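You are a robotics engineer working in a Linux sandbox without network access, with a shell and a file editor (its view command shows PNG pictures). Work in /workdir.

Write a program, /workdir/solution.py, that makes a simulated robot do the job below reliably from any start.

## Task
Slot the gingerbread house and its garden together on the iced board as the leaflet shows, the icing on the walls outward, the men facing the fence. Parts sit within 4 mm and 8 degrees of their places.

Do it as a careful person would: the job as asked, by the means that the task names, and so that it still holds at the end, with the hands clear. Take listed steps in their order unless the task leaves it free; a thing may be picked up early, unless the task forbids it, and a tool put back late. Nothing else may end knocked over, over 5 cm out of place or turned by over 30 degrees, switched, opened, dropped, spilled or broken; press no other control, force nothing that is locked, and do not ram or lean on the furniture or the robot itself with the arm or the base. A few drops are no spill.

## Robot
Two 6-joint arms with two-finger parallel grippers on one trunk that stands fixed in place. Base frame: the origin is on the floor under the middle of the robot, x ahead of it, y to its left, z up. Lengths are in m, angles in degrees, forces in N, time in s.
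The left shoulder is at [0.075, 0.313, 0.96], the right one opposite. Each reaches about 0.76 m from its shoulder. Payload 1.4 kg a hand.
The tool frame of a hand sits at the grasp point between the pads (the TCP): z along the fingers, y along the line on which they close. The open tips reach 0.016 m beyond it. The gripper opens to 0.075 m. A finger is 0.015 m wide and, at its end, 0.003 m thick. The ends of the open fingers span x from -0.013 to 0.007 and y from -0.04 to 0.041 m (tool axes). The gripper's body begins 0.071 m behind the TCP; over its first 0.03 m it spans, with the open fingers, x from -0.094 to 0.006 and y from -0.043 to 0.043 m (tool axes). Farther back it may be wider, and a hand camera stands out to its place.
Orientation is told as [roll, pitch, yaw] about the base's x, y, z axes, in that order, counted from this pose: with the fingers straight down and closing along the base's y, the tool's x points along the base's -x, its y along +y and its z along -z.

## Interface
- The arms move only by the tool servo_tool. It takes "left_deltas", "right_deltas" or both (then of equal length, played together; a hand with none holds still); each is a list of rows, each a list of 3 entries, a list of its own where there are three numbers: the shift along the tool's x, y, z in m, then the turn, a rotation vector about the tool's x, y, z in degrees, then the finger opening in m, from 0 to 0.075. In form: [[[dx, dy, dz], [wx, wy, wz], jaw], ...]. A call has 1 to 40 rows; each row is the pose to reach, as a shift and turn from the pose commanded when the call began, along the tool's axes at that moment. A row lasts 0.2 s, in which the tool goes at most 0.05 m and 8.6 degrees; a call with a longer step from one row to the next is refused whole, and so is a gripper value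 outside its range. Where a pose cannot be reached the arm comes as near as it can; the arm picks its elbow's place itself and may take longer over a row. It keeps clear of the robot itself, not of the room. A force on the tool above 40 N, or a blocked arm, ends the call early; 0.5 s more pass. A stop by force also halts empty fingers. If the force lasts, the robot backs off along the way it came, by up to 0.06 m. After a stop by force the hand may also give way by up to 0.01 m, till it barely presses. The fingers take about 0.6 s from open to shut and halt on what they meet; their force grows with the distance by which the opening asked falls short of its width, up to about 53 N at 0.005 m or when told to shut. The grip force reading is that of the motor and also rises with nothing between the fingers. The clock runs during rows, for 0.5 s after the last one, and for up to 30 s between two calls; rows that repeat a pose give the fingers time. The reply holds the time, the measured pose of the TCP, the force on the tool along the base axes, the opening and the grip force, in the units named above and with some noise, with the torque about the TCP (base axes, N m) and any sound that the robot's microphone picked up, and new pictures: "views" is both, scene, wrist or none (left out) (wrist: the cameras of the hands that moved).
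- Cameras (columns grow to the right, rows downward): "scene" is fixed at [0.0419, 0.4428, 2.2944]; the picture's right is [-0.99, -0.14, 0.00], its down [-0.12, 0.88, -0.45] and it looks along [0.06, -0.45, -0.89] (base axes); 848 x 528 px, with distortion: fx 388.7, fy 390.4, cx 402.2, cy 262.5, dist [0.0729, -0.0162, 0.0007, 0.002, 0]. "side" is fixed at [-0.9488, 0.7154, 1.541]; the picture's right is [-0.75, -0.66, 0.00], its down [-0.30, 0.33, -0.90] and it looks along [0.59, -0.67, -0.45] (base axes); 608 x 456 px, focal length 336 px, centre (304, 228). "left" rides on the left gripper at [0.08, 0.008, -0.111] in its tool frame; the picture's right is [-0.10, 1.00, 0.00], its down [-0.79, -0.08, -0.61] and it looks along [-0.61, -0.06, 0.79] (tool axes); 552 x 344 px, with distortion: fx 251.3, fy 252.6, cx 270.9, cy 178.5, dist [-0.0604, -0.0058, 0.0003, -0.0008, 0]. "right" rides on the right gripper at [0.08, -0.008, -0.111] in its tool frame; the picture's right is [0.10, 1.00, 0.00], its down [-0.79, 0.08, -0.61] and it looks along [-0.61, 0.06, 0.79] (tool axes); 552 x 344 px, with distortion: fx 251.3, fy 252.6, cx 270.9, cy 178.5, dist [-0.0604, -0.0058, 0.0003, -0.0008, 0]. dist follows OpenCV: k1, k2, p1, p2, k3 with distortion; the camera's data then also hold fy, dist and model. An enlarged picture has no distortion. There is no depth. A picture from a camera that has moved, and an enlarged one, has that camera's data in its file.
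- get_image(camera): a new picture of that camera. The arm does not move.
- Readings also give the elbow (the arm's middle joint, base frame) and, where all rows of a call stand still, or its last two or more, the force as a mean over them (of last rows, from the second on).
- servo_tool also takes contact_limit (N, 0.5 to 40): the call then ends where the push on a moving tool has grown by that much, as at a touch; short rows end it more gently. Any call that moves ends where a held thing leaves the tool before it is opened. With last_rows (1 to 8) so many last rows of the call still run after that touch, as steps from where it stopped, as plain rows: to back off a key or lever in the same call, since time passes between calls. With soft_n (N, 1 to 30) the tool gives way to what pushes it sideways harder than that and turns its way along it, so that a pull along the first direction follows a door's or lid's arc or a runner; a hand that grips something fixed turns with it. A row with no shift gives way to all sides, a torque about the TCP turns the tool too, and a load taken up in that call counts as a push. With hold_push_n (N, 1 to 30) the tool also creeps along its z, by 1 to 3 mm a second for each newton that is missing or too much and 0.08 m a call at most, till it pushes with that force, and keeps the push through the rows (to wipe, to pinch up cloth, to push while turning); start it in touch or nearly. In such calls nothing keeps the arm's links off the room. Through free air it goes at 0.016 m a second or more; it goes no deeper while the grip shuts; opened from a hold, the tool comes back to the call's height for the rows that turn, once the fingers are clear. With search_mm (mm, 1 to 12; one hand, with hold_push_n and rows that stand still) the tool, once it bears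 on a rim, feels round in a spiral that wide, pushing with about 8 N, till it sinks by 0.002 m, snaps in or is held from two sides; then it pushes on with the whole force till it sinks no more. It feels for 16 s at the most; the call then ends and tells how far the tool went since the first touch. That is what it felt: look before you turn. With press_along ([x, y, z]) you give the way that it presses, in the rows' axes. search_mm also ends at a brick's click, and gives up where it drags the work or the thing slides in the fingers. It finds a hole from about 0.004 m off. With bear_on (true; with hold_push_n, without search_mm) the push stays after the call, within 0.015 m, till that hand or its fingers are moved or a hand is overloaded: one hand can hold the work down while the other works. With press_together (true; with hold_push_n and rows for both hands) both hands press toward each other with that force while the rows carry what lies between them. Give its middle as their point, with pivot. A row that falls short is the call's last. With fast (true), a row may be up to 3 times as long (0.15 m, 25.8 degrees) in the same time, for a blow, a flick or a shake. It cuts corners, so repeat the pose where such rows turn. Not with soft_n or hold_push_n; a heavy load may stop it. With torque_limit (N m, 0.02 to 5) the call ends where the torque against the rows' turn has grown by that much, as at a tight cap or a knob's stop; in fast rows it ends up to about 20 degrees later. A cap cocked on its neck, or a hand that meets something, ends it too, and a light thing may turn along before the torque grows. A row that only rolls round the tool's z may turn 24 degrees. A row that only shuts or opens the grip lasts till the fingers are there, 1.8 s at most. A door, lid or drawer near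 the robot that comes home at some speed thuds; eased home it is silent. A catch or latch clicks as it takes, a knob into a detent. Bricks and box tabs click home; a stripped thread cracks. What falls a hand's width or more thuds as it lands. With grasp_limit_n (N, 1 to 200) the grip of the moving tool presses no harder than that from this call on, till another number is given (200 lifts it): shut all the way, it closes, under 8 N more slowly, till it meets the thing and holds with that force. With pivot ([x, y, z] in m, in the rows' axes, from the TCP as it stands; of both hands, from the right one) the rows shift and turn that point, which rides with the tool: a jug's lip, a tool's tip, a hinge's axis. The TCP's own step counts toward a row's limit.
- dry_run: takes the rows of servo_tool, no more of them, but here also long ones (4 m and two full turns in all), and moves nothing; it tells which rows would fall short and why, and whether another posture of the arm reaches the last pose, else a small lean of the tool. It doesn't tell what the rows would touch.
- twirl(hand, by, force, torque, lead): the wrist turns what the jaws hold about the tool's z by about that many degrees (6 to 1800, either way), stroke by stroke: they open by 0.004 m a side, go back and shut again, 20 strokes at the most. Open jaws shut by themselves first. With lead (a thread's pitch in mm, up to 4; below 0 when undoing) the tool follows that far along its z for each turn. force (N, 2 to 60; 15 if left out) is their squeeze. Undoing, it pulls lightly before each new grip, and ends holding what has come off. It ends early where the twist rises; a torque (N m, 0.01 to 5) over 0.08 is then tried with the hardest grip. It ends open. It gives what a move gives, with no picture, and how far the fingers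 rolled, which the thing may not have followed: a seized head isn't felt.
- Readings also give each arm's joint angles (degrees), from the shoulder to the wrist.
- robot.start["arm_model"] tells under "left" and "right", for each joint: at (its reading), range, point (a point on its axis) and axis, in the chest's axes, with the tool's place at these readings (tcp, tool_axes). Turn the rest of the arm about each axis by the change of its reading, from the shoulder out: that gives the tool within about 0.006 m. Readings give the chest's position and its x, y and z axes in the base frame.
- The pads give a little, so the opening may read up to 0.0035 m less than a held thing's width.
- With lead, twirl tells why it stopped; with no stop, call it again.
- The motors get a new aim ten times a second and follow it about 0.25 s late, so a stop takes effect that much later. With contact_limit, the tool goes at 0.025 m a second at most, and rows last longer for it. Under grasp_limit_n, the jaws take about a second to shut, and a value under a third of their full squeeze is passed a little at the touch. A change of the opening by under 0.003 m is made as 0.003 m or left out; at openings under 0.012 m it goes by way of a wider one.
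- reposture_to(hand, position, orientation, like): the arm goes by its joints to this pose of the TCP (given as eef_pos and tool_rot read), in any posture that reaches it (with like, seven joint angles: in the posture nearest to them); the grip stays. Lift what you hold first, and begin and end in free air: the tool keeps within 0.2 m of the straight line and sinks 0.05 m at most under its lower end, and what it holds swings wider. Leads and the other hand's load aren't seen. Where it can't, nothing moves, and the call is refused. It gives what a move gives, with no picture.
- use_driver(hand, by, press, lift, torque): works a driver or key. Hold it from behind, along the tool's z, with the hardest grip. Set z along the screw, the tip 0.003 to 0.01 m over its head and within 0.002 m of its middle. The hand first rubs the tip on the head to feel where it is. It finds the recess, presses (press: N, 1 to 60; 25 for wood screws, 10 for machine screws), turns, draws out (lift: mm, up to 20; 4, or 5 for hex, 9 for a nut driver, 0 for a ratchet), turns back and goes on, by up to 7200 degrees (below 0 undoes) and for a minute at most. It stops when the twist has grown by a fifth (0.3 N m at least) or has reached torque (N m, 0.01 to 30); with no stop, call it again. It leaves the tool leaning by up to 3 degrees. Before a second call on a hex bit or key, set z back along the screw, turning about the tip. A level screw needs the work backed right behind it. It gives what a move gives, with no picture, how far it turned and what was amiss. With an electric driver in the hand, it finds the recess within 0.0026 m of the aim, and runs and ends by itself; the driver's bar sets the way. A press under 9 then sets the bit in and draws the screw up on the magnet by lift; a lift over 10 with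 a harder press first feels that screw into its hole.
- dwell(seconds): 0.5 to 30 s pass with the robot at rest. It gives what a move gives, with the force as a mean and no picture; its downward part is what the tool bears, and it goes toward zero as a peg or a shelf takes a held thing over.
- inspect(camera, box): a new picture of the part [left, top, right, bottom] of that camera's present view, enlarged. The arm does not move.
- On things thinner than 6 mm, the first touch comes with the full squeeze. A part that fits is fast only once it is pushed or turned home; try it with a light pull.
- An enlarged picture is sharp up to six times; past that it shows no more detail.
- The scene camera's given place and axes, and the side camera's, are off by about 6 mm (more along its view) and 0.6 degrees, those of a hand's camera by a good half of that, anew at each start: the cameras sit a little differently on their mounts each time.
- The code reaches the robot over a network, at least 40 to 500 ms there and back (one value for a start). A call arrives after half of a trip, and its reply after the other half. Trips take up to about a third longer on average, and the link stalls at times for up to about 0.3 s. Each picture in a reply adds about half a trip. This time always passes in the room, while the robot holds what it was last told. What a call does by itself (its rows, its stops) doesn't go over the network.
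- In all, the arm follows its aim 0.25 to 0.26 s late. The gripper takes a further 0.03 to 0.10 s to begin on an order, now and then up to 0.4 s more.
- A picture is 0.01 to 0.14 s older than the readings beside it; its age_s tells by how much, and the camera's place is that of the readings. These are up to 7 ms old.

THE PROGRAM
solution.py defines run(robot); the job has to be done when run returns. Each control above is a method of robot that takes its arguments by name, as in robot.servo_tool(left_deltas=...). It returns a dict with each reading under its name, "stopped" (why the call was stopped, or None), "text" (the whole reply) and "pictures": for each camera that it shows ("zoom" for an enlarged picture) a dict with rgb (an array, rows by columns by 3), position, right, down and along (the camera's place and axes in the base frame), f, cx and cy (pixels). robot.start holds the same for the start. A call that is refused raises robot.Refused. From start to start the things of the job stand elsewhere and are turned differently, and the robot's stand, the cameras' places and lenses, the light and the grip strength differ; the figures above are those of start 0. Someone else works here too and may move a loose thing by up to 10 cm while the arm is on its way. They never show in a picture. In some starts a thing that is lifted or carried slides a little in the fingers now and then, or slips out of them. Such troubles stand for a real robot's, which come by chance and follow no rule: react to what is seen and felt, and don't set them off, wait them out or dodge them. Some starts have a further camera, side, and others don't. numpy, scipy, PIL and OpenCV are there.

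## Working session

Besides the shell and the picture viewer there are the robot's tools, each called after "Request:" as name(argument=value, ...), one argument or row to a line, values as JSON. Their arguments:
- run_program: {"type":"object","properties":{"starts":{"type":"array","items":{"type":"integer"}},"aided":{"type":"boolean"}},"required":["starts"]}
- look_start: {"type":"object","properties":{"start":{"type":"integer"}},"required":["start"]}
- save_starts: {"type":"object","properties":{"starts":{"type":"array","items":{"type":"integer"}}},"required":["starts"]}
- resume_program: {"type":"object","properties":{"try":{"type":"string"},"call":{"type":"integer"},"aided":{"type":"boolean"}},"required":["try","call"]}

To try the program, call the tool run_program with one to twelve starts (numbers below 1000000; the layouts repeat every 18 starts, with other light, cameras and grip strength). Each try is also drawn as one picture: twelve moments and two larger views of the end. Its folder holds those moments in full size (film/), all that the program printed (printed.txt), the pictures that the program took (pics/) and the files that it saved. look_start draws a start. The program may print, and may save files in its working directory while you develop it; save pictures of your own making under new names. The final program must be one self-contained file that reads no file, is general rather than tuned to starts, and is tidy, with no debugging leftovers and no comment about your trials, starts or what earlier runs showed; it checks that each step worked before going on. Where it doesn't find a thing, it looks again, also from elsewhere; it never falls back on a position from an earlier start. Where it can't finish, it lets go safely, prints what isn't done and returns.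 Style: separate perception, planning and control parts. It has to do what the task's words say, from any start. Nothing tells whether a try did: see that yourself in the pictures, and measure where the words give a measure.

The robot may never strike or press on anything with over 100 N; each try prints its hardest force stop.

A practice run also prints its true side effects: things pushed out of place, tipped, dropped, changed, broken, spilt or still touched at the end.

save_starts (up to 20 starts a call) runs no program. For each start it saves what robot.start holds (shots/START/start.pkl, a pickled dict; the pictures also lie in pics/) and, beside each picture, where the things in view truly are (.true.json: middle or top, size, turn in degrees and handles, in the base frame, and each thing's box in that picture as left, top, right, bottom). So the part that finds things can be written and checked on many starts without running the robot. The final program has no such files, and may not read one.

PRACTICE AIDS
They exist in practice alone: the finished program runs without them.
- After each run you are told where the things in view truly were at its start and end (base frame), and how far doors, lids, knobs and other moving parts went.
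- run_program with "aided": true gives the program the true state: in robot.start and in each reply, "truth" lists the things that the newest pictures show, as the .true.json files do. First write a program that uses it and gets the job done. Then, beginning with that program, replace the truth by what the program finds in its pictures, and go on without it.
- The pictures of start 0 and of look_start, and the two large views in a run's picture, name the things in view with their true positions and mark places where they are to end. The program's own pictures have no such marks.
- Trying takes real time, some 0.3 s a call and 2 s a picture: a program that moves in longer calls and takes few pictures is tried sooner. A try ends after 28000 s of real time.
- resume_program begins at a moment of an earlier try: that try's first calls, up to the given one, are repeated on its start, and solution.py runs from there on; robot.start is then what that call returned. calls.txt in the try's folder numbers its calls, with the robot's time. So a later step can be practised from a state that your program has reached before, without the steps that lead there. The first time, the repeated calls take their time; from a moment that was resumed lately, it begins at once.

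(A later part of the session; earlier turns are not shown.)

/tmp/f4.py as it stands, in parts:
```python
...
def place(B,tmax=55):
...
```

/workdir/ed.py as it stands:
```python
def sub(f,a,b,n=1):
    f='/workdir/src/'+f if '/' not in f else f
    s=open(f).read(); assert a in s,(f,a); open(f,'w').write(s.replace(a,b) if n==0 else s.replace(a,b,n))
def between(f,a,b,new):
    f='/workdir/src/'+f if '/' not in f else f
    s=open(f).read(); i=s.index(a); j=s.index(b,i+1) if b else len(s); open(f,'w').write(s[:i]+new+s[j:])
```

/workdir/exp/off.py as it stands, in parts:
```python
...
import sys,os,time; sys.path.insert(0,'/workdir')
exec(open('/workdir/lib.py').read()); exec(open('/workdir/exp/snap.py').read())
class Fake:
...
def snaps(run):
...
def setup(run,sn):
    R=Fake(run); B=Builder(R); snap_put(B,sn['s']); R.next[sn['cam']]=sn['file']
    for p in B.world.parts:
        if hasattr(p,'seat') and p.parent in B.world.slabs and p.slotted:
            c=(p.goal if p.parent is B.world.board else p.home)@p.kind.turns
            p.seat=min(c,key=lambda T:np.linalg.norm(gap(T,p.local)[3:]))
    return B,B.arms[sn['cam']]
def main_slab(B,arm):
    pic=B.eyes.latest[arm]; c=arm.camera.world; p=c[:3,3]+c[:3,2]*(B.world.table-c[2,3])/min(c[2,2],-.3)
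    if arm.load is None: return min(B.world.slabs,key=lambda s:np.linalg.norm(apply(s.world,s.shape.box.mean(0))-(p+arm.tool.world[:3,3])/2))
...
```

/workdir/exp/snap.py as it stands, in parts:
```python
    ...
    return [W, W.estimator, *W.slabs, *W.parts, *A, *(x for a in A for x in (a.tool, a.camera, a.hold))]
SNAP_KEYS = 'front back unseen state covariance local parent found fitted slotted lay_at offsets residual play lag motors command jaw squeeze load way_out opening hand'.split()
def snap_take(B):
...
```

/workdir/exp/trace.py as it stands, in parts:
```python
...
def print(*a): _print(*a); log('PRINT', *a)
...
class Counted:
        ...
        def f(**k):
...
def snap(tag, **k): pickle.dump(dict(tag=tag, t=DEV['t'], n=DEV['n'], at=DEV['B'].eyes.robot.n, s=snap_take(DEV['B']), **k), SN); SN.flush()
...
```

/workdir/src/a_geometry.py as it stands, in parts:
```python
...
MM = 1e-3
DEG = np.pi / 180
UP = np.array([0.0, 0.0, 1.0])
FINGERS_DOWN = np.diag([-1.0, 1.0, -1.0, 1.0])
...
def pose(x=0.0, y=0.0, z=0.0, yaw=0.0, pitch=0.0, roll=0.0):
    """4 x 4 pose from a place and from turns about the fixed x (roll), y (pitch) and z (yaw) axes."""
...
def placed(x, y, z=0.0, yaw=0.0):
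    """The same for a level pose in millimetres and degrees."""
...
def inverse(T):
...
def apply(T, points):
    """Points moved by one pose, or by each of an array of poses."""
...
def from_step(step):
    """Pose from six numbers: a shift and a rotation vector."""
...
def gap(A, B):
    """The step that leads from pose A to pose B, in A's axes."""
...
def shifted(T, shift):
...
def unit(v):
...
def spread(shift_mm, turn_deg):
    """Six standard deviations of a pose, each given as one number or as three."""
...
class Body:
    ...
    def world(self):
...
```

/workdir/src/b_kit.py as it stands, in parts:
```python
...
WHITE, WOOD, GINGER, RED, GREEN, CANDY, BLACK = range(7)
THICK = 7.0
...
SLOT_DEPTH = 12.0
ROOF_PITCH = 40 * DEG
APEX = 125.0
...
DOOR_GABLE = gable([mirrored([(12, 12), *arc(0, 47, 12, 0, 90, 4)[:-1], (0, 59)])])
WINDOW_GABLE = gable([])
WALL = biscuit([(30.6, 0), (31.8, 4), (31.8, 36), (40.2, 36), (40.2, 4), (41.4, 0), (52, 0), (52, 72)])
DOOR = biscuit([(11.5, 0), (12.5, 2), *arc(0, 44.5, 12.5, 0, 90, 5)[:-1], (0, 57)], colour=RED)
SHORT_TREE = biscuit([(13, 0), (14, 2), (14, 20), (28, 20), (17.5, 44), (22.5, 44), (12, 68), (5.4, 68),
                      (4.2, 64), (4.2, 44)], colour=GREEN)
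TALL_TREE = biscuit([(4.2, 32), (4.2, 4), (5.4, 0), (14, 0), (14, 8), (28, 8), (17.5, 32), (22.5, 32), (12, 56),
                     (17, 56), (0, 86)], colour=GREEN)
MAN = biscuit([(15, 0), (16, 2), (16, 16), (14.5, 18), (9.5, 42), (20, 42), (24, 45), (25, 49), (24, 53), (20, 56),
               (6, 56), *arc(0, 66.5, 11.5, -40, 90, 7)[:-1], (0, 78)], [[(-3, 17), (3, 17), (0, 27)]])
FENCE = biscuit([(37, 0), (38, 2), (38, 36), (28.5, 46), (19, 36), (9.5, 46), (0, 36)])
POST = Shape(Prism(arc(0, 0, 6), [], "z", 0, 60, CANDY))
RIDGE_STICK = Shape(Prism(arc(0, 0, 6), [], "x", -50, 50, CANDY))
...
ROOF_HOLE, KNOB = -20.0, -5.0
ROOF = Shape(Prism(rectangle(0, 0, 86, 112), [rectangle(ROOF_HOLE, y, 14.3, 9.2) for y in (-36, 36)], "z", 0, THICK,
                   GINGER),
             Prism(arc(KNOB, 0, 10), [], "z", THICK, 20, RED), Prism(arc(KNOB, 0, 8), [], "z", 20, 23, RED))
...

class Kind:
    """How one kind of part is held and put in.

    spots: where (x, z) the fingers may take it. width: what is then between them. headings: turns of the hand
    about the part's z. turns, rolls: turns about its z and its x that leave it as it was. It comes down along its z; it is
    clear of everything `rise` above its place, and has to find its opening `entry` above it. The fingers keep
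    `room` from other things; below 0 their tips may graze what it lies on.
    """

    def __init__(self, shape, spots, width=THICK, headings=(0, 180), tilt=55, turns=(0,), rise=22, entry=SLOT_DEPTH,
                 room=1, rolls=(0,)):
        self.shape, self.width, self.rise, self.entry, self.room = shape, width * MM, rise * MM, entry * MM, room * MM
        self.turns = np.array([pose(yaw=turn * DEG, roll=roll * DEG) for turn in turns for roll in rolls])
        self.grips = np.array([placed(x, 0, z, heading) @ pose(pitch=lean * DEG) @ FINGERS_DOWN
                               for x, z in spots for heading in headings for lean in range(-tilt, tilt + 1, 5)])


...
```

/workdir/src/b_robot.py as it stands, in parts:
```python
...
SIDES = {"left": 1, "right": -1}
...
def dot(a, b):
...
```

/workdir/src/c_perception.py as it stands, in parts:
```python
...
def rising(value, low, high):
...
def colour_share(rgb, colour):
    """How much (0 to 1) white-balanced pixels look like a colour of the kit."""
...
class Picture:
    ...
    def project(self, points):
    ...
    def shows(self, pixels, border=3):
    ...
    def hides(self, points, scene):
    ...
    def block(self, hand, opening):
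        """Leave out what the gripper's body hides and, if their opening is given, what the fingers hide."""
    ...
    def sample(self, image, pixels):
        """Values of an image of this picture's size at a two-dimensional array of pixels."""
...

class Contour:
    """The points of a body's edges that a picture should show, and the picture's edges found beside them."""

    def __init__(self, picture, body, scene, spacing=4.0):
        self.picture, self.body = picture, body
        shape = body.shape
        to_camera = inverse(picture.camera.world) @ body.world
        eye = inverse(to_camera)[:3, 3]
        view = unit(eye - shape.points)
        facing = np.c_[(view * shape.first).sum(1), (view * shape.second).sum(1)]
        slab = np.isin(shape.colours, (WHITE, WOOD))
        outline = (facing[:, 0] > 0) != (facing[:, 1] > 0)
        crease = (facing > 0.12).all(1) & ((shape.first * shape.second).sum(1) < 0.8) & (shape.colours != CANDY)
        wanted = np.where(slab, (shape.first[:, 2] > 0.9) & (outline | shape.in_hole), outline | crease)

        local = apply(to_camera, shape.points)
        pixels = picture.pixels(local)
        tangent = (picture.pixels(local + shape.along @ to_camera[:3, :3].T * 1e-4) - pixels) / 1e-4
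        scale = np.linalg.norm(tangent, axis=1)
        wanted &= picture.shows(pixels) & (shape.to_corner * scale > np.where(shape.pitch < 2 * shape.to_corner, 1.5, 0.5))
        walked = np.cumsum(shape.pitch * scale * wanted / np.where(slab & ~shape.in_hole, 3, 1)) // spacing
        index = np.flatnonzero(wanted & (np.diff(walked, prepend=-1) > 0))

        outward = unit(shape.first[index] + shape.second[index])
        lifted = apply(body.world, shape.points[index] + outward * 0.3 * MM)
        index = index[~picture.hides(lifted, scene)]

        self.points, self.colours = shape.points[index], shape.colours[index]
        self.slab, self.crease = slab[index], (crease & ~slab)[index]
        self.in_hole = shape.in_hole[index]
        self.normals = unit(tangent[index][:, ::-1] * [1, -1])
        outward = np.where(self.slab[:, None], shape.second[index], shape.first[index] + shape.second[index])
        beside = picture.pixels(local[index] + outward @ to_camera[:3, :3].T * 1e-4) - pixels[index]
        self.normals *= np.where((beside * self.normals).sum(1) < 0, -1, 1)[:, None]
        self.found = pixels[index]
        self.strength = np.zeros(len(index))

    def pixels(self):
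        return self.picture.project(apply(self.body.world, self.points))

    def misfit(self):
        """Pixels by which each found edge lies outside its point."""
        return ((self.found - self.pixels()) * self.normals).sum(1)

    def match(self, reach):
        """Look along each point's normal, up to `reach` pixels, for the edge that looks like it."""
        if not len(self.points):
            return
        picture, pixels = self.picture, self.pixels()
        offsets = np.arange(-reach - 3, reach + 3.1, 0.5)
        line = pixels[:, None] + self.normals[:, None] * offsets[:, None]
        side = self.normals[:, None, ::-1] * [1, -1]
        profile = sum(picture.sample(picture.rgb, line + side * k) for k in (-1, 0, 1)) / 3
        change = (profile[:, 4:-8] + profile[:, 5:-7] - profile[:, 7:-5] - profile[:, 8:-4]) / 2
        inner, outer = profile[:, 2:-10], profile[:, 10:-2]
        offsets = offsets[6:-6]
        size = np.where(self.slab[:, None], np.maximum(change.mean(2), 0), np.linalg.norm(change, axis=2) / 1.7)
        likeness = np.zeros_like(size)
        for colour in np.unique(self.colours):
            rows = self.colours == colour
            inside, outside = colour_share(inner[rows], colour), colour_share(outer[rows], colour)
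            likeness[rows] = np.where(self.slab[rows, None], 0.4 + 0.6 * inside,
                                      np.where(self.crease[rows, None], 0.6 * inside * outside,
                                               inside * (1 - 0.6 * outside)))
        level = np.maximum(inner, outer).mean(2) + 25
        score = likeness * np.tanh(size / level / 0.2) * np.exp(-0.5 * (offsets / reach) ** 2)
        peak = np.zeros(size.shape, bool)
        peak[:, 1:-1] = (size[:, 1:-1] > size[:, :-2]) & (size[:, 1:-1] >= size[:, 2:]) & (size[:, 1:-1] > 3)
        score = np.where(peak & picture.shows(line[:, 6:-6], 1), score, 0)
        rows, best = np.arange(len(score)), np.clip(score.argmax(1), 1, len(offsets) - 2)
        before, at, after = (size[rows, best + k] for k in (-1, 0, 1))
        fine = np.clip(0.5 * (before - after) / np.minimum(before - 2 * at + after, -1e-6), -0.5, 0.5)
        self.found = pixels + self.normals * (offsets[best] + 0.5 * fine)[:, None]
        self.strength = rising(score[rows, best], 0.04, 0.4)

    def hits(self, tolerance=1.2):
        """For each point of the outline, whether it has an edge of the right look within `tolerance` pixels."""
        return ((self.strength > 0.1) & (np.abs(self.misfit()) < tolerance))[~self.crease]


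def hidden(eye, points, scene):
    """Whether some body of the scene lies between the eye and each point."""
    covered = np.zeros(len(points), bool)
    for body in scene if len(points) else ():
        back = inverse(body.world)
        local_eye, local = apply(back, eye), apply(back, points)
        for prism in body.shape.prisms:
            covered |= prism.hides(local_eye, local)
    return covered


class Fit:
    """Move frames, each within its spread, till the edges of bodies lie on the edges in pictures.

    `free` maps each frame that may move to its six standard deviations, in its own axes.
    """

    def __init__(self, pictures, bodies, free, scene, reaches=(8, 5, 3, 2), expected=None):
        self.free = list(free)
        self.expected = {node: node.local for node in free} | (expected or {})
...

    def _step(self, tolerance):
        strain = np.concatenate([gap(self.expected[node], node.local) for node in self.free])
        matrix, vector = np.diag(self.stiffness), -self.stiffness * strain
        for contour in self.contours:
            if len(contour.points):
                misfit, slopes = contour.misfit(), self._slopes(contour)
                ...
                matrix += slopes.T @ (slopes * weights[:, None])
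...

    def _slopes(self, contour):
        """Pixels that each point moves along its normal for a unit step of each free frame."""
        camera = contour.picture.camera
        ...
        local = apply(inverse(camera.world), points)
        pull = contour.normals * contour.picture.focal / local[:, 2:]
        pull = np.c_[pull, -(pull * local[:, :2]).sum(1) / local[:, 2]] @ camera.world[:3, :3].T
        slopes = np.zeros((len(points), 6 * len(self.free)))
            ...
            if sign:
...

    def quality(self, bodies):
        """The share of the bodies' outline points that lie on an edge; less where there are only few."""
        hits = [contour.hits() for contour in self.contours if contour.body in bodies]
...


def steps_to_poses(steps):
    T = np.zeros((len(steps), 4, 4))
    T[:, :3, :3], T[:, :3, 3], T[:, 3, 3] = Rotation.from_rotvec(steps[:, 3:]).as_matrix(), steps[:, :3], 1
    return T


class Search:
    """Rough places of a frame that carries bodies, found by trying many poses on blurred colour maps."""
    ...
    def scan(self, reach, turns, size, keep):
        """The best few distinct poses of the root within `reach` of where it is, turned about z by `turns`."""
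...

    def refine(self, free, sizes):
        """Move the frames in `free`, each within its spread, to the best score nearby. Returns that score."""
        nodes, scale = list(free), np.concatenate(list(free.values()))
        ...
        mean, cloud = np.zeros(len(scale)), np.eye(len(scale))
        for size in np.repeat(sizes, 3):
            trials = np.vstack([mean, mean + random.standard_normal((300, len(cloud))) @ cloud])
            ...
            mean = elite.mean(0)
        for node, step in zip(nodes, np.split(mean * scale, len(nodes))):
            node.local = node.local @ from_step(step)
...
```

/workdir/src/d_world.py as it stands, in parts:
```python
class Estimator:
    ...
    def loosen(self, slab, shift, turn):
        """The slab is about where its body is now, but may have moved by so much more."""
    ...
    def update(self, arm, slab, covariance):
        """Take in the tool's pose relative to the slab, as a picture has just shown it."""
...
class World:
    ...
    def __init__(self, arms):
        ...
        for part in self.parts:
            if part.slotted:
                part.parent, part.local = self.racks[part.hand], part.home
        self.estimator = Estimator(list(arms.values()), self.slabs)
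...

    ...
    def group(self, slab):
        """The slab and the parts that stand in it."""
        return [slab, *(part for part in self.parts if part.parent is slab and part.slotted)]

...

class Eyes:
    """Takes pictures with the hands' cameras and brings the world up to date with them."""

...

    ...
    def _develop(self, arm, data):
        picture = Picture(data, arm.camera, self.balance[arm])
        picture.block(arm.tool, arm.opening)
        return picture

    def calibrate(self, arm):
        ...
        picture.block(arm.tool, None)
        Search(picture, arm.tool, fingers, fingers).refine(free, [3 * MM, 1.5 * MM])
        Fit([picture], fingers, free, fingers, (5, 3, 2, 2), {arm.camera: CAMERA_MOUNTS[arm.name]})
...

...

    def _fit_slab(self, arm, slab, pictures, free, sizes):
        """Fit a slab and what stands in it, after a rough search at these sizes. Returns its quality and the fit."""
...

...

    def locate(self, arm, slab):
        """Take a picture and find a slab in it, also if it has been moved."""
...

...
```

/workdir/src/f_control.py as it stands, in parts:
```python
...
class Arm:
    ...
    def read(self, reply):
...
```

```bash
cd /workdir && cp -r src src_021
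python - <<'E'
from ed import *
P='c_perception.py'
between(P,'class Contour:','def hidden(','''class Contour:
    """The points of a body's edges that a picture should show, and the picture's edges found beside them.

    Distances in the picture count in `grain`s: a pixel, or half a millimetre on the body where that is more.
    """

    def __init__(self, picture, body, scene, spacing=4.0):
        self.picture, self.body = picture, body
        shape = body.shape
        to_camera = inverse(picture.camera.world) @ body.world
        eye = inverse(to_camera)[:3, 3]
        self.grain = max(1.0, 0.5 * MM * picture.focal[0] / max(np.linalg.norm(eye - shape.box.mean(0)), 0.05))
        view = unit(eye - shape.points)
        facing = np.c_[dot(view, shape.first), dot(view, shape.second)]
        slab = np.isin(shape.colours, (WHITE, WOOD))
        outline = (facing[:, 0] > 0) != (facing[:, 1] > 0)
        crease = (facing > 0.12).all(1) & (dot(shape.first, shape.second) < 0.8) & (shape.colours != CANDY)
        wanted = np.where(slab, (shape.first[:, 2] > 0.9) & (outline | shape.in_hole), outline | crease)

        local = apply(to_camera, shape.points)
        pixels = picture.pixels(local)
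        tangent = (picture.pixels(local + shape.along @ to_camera[:3, :3].T * 1e-4) - pixels) / 1e-4
        scale = np.linalg.norm(tangent, axis=1) / self.grain
        off_corner = np.where(shape.pitch < 2 * shape.to_corner, 1.5, 0.5)
        wanted &= picture.shows(pixels) & (shape.to_corner * scale > off_corner)
        walked = np.cumsum(shape.pitch * scale * wanted / np.where(slab & ~shape.in_hole, 2, 1)) // spacing
        index = np.flatnonzero(wanted & (np.diff(walked, prepend=-1) > 0))

        outward = unit(shape.first[index] + shape.second[index])
        lifted = apply(body.world, shape.points[index] + outward * 0.3 * MM)
        index = index[~picture.hides(lifted, scene)]

        self.points, self.colours = shape.points[index], shape.colours[index]
        self.slab, self.crease = slab[index], (crease & ~slab)[index]
        self.normals = unit(tangent[index][:, ::-1] * [1, -1])
        outward = np.where(self.slab[:, None], shape.second[index], shape.first[index] + shape.second[index])
        beside = picture.pixels(local[index] + outward @ to_camera[:3, :3].T * 1e-4) - pixels[index]
        self.normals *= np.where(dot(beside, self.normals) < 0, -1, 1)[:, None]
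        self.found = pixels[index]
        self.strength = np.zeros(len(index))
        self.plain = np.zeros(len(index), bool)

    def pixels(self):
        return self.picture.project(apply(self.body.world, self.points))

    def misfit(self):
        """Grains by which each found edge lies outside its point."""
        return dot(self.found - self.pixels(), self.normals) / self.grain

    def match(self, reach):
        """Look along each point's normal, up to `reach` grains, for the edge that looks like it."""
        if not len(self.points):
            return
        picture, pixels, reach = self.picture, self.pixels(), round(reach * self.grain)
        offsets = np.arange(-reach - 3, reach + 3.1, 0.5)
        line = pixels[:, None] + self.normals[:, None] * offsets[:, None]
        side = self.normals[:, None, ::-1] * [1, -1]
        profile = sum(picture.sample(picture.rgb, line + side * k) for k in (-1, 0, 1)) / 3
        change = (profile[:, 4:-8] + profile[:, 5:-7] - profile[:, 7:-5] - profile[:, 8:-4]) / 2
        inner, outer = profile[:, 2:-10], profile[:, 10:-2]
        offsets = offsets[6:-6]
        size = np.where(self.slab[:, None], np.maximum(change.mean(2), 0), np.linalg.norm(change, axis=2) / 1.7)
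        likeness = np.zeros_like(size)
        for colour in np.unique(self.colours):
            rows = self.colours == colour
            inside, outside = colour_share(inner[rows], colour), colour_share(outer[rows], colour)
            likeness[rows] = np.where(self.slab[rows, None], 0.4 + 0.6 * inside,
                                      np.where(self.crease[rows, None], 0.6 * inside * outside,
                                               inside * (1 - 0.6 * outside)))
            self.plain[rows] = np.minimum(inside, outside).min(1) > 0.5
        level = np.maximum(inner, outer).mean(2) + 25
        score = likeness * np.tanh(size / level / 0.2) * np.exp(-0.5 * (offsets / reach) ** 2)
        peak = np.zeros(size.shape, bool)
        peak[:, 1:-1] = (size[:, 1:-1] > size[:, :-2]) & (size[:, 1:-1] >= size[:, 2:]) & (size[:, 1:-1] > 3)
        score = np.where(peak & picture.shows(line[:, 6:-6], 1), score, 0)
        rows, best = np.arange(len(score)), np.clip(score.argmax(1), 1, len(offsets) - 2)
        before, at, after = (size[rows, best + k] for k in (-1, 0, 1))
        fine = np.clip(0.5 * (before - after) / np.minimum(before - 2 * at + after, -1e-6), -0.5, 0.5)
        self.found = pixels + self.normals * (offsets[best] + 0.5 * fine)[:, None]
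        self.strength = rising(score[rows, best], 0.04, 0.4)

    def tally(self):
        """How many points of the outline lie on an edge of the right look, and how many should. A miss counts
        for less where the body's own colour lies on both sides."""
        hits = ((self.strength > 0.1) & (np.abs(self.misfit()) < 1.3))[~self.crease]
        return np.array([hits.sum(), np.where(self.plain[~self.crease] & ~hits, 0.4, 1).sum()])


''')
between(P,'class Fit:','    def _step(','''def set_poses(poses):
    for node, local in poses.items():
        node.local = local


class Fit:
    """The poses of frames, each within its spread, at which the edges of bodies lie on the edges in pictures.

    `free` maps each frame that may move to its six standard deviations, in its own axes. The frames are expected
    where they are, and the fit begins there, unless `expected` and `start` give other poses. They stay unmoved.
    """

    def __init__(self, pictures, bodies, free, scene, start=(), expected=(), reaches=(8, 5, 3, 2)):
        self.free, before = list(free), {node: node.local for node in free}
        self.expected = before | dict(expected)
        self.stiffness = np.concatenate([np.maximum(free[node], 1e-7) ** -2.0 for node in self.free])
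        set_poses(dict(start))
        for number, reach in enumerate(reaches):
            if number % 2 == 0:
                self.contours = [Contour(picture, body, scene) for picture in pictures for body in bodies]
            for contour in self.contours:
                contour.match(reach)
            for _ in range(3):
                self._step(reach / 4)
        self.tallies = {body: sum(each.tally() for each in self.contours if each.body is body) for body in bodies}
        self.poses = {node: node.local for node in free}
        set_poses(before)

    def adopt(self, *nodes):
        set_poses({node: self.poses[node] for node in nodes or self.free})

    def quality(self, *bodies):
        """The share of the outline of these bodies, or of all, that lies on edges; less if little of it shows."""
        hits, points = sum(self.tallies[body] for body in bodies or self.tallies)
        return hits / (points + 5)

''')
sub(P,"pull = contour.normals * contour.picture.focal / local[:, 2:]","pull = contour.normals * contour.picture.focal / local[:, 2:] / contour.grain")
sub(P,'"""Pixels that each point moves','"""Grains that each point moves')
sub(P,"-(pull * local[:, :2]).sum(1) / local[:, 2]","-dot(pull, local[:, :2]) / local[:, 2]")
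between(P,'''
    def quality(self, bodies):''','\n\ndef steps_to_poses','')
sub(P,'''    def refine(self, free, sizes):
        """Move the frames in `free`, each within its spread, to the best score nearby. Returns that score."""''','''    def refine(self, free, sizes):
        """Poses of the frames in `free`, each within its spread, with the best score nearby. Sizes are in mm."""''')
sub(P,"for size in np.repeat(sizes, 3):","for size in np.repeat(sizes, 3) * MM:")
between(P,"        for node, step in zip(nodes, np.split(mean * scale",None,"""        return {node: node.local @ from_step(step) for node, step in zip(nodes, np.split(mean * scale, len(nodes)))}
""")

K='b_kit.py'
between(K,'class Kind:',None,'''class Slant:
    """A way into an opening: one corner of the foot goes first, set back from its place, and is then slid up to
    one side of the opening after another. Each slide is given by its heading, the corner's distance from the
    part's middle that way, the setback, and the angle by which the part leans that way."""

    def __init__(self, *slides):
        heading, reach, setback, lean = np.array(slides, float).reshape(-1, 4).T[..., None]
        self.ways = np.c_[np.cos(heading * DEG), np.sin(heading * DEG), 0 * heading]
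        self.corner, self.setbacks = (self.ways * reach * MM).sum(0), self.ways * setback * MM
        self.turn = (np.cross(UP, self.ways) * lean * DEG).sum(0)


def corners_first(foot):
    """The four slants of a biscuit with a foot of this half width."""
    tip = np.arctan(1.75 / foot) / DEG + 1
    return [Slant((across, THICK / 2, 3.5, 8), (along, foot, 2.5, tip)) for across in (90, 270) for along in (0, 180)]


class Kind:
    """How one kind of part is held and put in (mm, degrees).

    spots: where (x, z) the fingers may take it; width and squeeze: what is then between them, and with what force.
    headings, tilt: turns of the hand about the part's z, and its greatest lean. The fingers keep `room` from other
    things; below 0 their tips may graze what the part lies on. turns, rolls: turns about its z and its x that leave
    it as it was. It comes down along its z: it is clear of everything `rise` above its place, and meets its
    opening `entry` above it, at one of the `slants`. play: the spread of its pose when it is in its place.
    """

    def __init__(self, shape, spots, slants=(Slant(),), width=THICK, squeeze=25, headings=(0, 180), tilt=55, room=1,
                 turns=(0,), rolls=(0,), rise=22, entry=SLOT_DEPTH, play=((0.5, 0.5, 0.4), (2, 0.4, 0.5))):
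        self.shape, self.slants, self.squeeze, self.play = shape, slants, squeeze, spread(*map(np.array, play))
        self.width, self.room, self.rise, self.entry = width * MM, room * MM, rise * MM, entry * MM
        self.turns = np.array([pose(yaw=turn * DEG, roll=roll * DEG) for turn in turns for roll in rolls])
        self.grips = np.array([placed(x, 0, z, heading) @ pose(pitch=lean * DEG) @ FINGERS_DOWN
                               for x, z in spots for heading in headings for lean in range(-tilt, tilt + 1, 5)])


class Part(Body):
    """A piece of the kit. `home` is its place in its hand's rack and `goal` its place on the board, where it may
    rest on other parts. `seat` is the place in which it now sits, if any."""

    def __init__(self, name, kind, hand, home, goal, rests_on=()):
        super().__init__(name, kind.shape)
        self.kind, self.hand, self.goal, self.rests_on = kind, hand, goal, rests_on
        self.lies = self.shape in (ROOF, RIDGE_STICK)
        self.home = placed(SIDES[hand] * home[0], *home[1:])
        self.found = self.fitted = False
        self.seat = None if self.lies else self.home


def kit_parts():
    """All parts, in the order in which the leaflet puts them together."""
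    either_way, any_way, foot = (0, 180), range(0, 360, 15), -SLOT_DEPTH
    door_gable, window_gable = (Kind(shape, [(0, 113)], corners_first(55)) for shape in (DOOR_GABLE, WINDOW_GABLE))
    wall = Kind(WALL, [(0, 66), (-12, 66), (12, 66)], [Slant((90, 0, 2.5, 0))], rise=94, entry=76,
                play=((0.8, 0.6, 0.6), (1.2, 0.6, 0.6)))
    door = Kind(DOOR, [(0, 52), (-5, 52), (5, 52), (-9, 50), (9, 50)], corners_first(11.5), turns=either_way)
    roof = Kind(ROOF, [(KNOB, 23)], width=20, squeeze=10, headings=any_way, tilt=40, rise=24, entry=10,
                play=((1.2, 2.5, 0.8), (0.7, 1.2, 0.8)))
    stick = Kind(RIDGE_STICK, [(x, 11) for x in (0, -16, 16, -32, 32)], width=12, tilt=30, room=-2.5, turns=either_way,
                 rolls=(0, -10, 10, -20, 20), rise=20, entry=4, play=((3, 1, 1), (0, 1, 1)))
    short_tree = Kind(SHORT_TREE, [(0, 48)], corners_first(13), turns=either_way)
    tall_tree = Kind(TALL_TREE, [(0, 76)], turns=either_way, rise=66, entry=56, play=((0.8, 0.8, 0.5), (1.5, 1.5, 2)))
    man = Kind(MAN, [(0, 68)], corners_first(15))
    fence = Kind(FENCE, [(0, 35)], corners_first(37), turns=either_way)
    post = Kind(POST, [(0, 52)], [Slant((heading, 6, 3, 14)) for heading in range(0, 360, 45)], width=12,
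                headings=any_way, tilt=30, turns=any_way, play=((0.5, 0.5, 1), (2.5, 2.5, 0)))
    slope = placed(0, 0, APEX + foot) @ pose(pitch=ROOF_PITCH) @ placed(24.5 - ROOF_HOLE, 0)
    gables = [Part("door gable", door_gable, "left", (0, 0, foot), placed(0, 4, foot)),
              Part("window gable", window_gable, "right", (0, 0, foot), placed(0, 76, foot, 180))]
    roofs = [Part("left roof", roof, "left", (0, -190, 0, 0), placed(0, 40, 0, 180) @ slope, gables),
             Part("right roof", roof, "right", (0, -190, 0, 0), placed(0, 40) @ slope, gables)]
    trunk = Part("short tree", short_tree, "left", (115, 0, foot), placed(-108, 35, foot))
    return [
        *gables,
        Part("left wall", wall, "left", (0, -60, foot), placed(-40, 40, 0, -90), gables),
        Part("right wall", wall, "right", (0, -60, foot), placed(40, 40, 0, 90), gables),
        Part("door", door, "left", (70, -115, foot), placed(19, -17, foot, 90)),
        *roofs,
        Part("ridge stick", stick, "right", (115, -195, 6, 90), placed(0, 40, APEX + foot + 7, 90)),
        trunk,
        Part("tall tree", tall_tree, "right", (115, 0, foot), placed(-108, 35, 0, 90), [trunk]),
        Part("left man", man, "left", (115, -60, foot), placed(-70, -45, foot)),
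        Part("right man", man, "right", (115, -60, foot), placed(108, 20, foot)),
        Part("left fence", fence, "left", (-15, -115, foot), placed(-88, -90, foot)),
        Part("right fence", fence, "right", (-15, -115, foot), placed(88, -90, foot)),
        Part("left post", post, "left", (135, -115, foot), placed(-28, -90, foot)),
        Part("right post", post, "right", (135, -115, foot), placed(28, -90, foot))]
''')

W='d_world.py'
sub(W,"            if part.slotted:\n","            if part.seat is not None:\n")
sub(W,'''        """The slab and the parts that stand in it."""
        return [slab, *(part for part in self.parts if part.parent is slab and part.slotted)]''','''        """The slab and the parts that sit in it."""
        return [slab, *(part for part in self.parts if part.parent is slab and part.seat is not None)]''')
between(W,"        Search(picture, arm.tool, fingers, fingers).refine","        picture.block(arm.tool, arm.opening)\n\n    def balance","""        start = Search(picture, arm.tool, fingers, fingers).refine(free, (3, 1.5))
        Fit([picture], fingers, free, fingers, start, reaches=(5, 3, 2, 2)).adopt()
""")
between(W,"    def _fit_slab(","    def locate(",'''    def _fit_slab(self, arm, slab, doubt, sizes):
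        """Fit the hand's pose to a slab and to what sits in it, after a rough search at these sizes."""
        picture, bodies = self.latest[arm], self.world.group(slab)
        scene, free = list({*self.world.scene(), *bodies}), {arm.tool: doubt}
        start = Search(picture, slab, bodies, scene, 240).refine(free, sizes) if sizes else ()
        start = Fit([picture], bodies, free, scene, start, reaches=(8, 5)).poses
        free |= {part: part.kind.play / (1 if part.fitted else 2) for part in bodies[1:]}
        return Fit([picture], bodies, free, scene, start, reaches=(4, 3, 2, 2))

    def _accept(self, arm, slab, fit):
        fit.adopt(arm.tool)
        self.world.estimator.update(arm, slab, fit.covariance[:6, :6])
        for body in self.world.group(slab):
            body.found = True

    def track(self, arm, slab):
        """Find a slab in the latest picture, near where it was. Returns whether it is there."""
        doubt, fits = self.world.estimator.doubt(arm, slab), []
        for factor, sizes in ((2, ()), (2, (6, 3)), (4, (12, 6, 3))):
            fits.append(self._fit_slab(arm, slab, factor * doubt, sizes))
            if fits[-1].quality() > SURE:
                break
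        fit = max(fits, key=Fit.quality)
        if fit.quality() > LIKELY:
            self._accept(arm, slab, fit)
        return fit.quality() > LIKELY

    def find(self, arm, slab, reach, turn):
        """Search the latest picture for a slab, so far from where it is thought to be and turned by so much."""
        before, bodies, fits = slab.local, self.world.group(slab), {}
        turns = np.arange(-turn, turn + 1e-6, 12 * DEG)
        for slab.local in Search(self.latest[arm], slab, bodies, bodies).scan(reach, turns, 15 * MM, 4):
            fits[self._fit_slab(arm, slab, spread(20, 4), (12, 6, 3))] = slab.local
        fit = max(fits, key=Fit.quality, default=None)
        if fit is None or fit.quality() < LIKELY:
            slab.local = before
            return False
        slab.local = fits[fit]
        self.world.estimator.loosen(slab, 0.1, 0.5)
        self._accept(arm, slab, fit)
        return True

''')
sub(W,"class Eyes:",'''SURE, LIKELY, DOUBTFUL = 0.78, 0.62, 0.4


class Eyes:''')
E
grep -n "slotted" src/*.py | cut -c1-140
cat > /tmp/a.py <<'E'
exec(open('/workdir/exp/off.py').read())
res=[]
for run in ('021_start1','021_start10','021_start14','021_start15'):
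  run='/workdir/runs/'+run; S=[s for s in snaps(run) if s['tag']=='pic' and not s['zoom'] and s['t']>70][::2]
  for s in S:
    B,arm=setup(run,s); B.eyes.picture(arm); slab=main_slab(B,arm); t=time.time()
    d=B.world.estimator.doubt(arm,slab); f=B.eyes._fit_slab(arm,slab,2*d,()); 
    if f.quality()<SURE: f=max([f,B.eyes._fit_slab(arm,slab,2*d,(6,3))],key=Fit.quality)
    t=time.time()-t; rng=np.random.default_rng(s['call']); a=rng.uniform(0,6.3); slab.local=shifted(slab.local,0.03*np.array([np.cos(a),np.sin(a),0]))
    w=B.eyes._fit_slab(arm,slab,2*d,())
    res.append((run[-2:],s['call'],slab.name[:5],f.quality(),f.quality(slab),f.tallies[slab][1],w.quality(),w.quality(slab),t))
R=np.array([r[3:] for r in res]); print(len(R)); print(np.percentile(R,[0,2,10,50,90,98,100],axis=0).round(2))
for r in sorted(res,key=lambda r:r[3])[:12]: print(r[:3],np.round(r[3:6],2))
E
python - <<'E'
from ed import *
between('/workdir/exp/off.py',"    for p in B.world.parts:","    return B,B.arms","""    for p in B.world.parts:
        if hasattr(p,'slotted'):
            p.seat=None
            if p.parent in B.world.slabs and p.slotted:
                c=(p.goal if p.parent is B.world.board else p.home)@p.kind.turns
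                p.seat=min(c,key=lambda T:np.linalg.norm(gap(T,p.local)[3:]))
""")
sub('/workdir/exp/snap.py',"fitted slotted","fitted seat")
E
time python /tmp/a.py
```

```text
src/e_planning.py:127:            if part.found and not part.slotted and not self.at_home(part):
src/g_job.py:184:        if part.slotted:
src/g_job.py:190:            part.found = part.slotted
src/g_job.py:197:        arm.load, arm.hold.local, part.slotted, part.fitted = part, np.eye(4), False, False
src/g_job.py:271:        part.slotted = part.fitted or not part.lies
272
[[  0.     0.     1.6    0.01   0.     0.02]
 [  0.46   0.57  25.42   0.05   0.03   0.03]
 [  0.65   0.77  55.04   0.1    0.07   0.04]
 [  0.84   0.93 127.4    0.18   0.2    0.09]
 [  0.95   0.97 224.7    0.36   0.49   0.3 ]
 [  0.98   0.98 269.64   0.54   0.67   0.39]
 [  0.99   0.99 366.     0.82   0.82   0.52]]
('14', 262, 'left ') [0.  0.  1.6]
('14', 208, 'left ') [ 0.35  0.42 11.8 ]
('15', 565, 'board') [ 0.41  0.78 67.  ]
('15', 579, 'board') [ 0.42  0.8  70.  ]
('15', 388, 'board') [ 0.43  0.62 54.4 ]
('15', 383, 'board') [ 0.45  0.73 55.4 ]
('15', 393, 'board') [ 0.47  0.75 53.4 ]
('15', 485, 'board') [ 0.53  0.66 62.  ]
('15', 583, 'board') [  0.55   0.81 145.  ]
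('15', 471, 'board') [ 0.55  0.67 59.  ]
('15', 641, 'board') [  0.55   0.94 134.  ]
('15', 616, 'board') [  0.56   0.96 136.  ]
real	1m20.171s
user	1m19.861s
sys	0m0.763s
```

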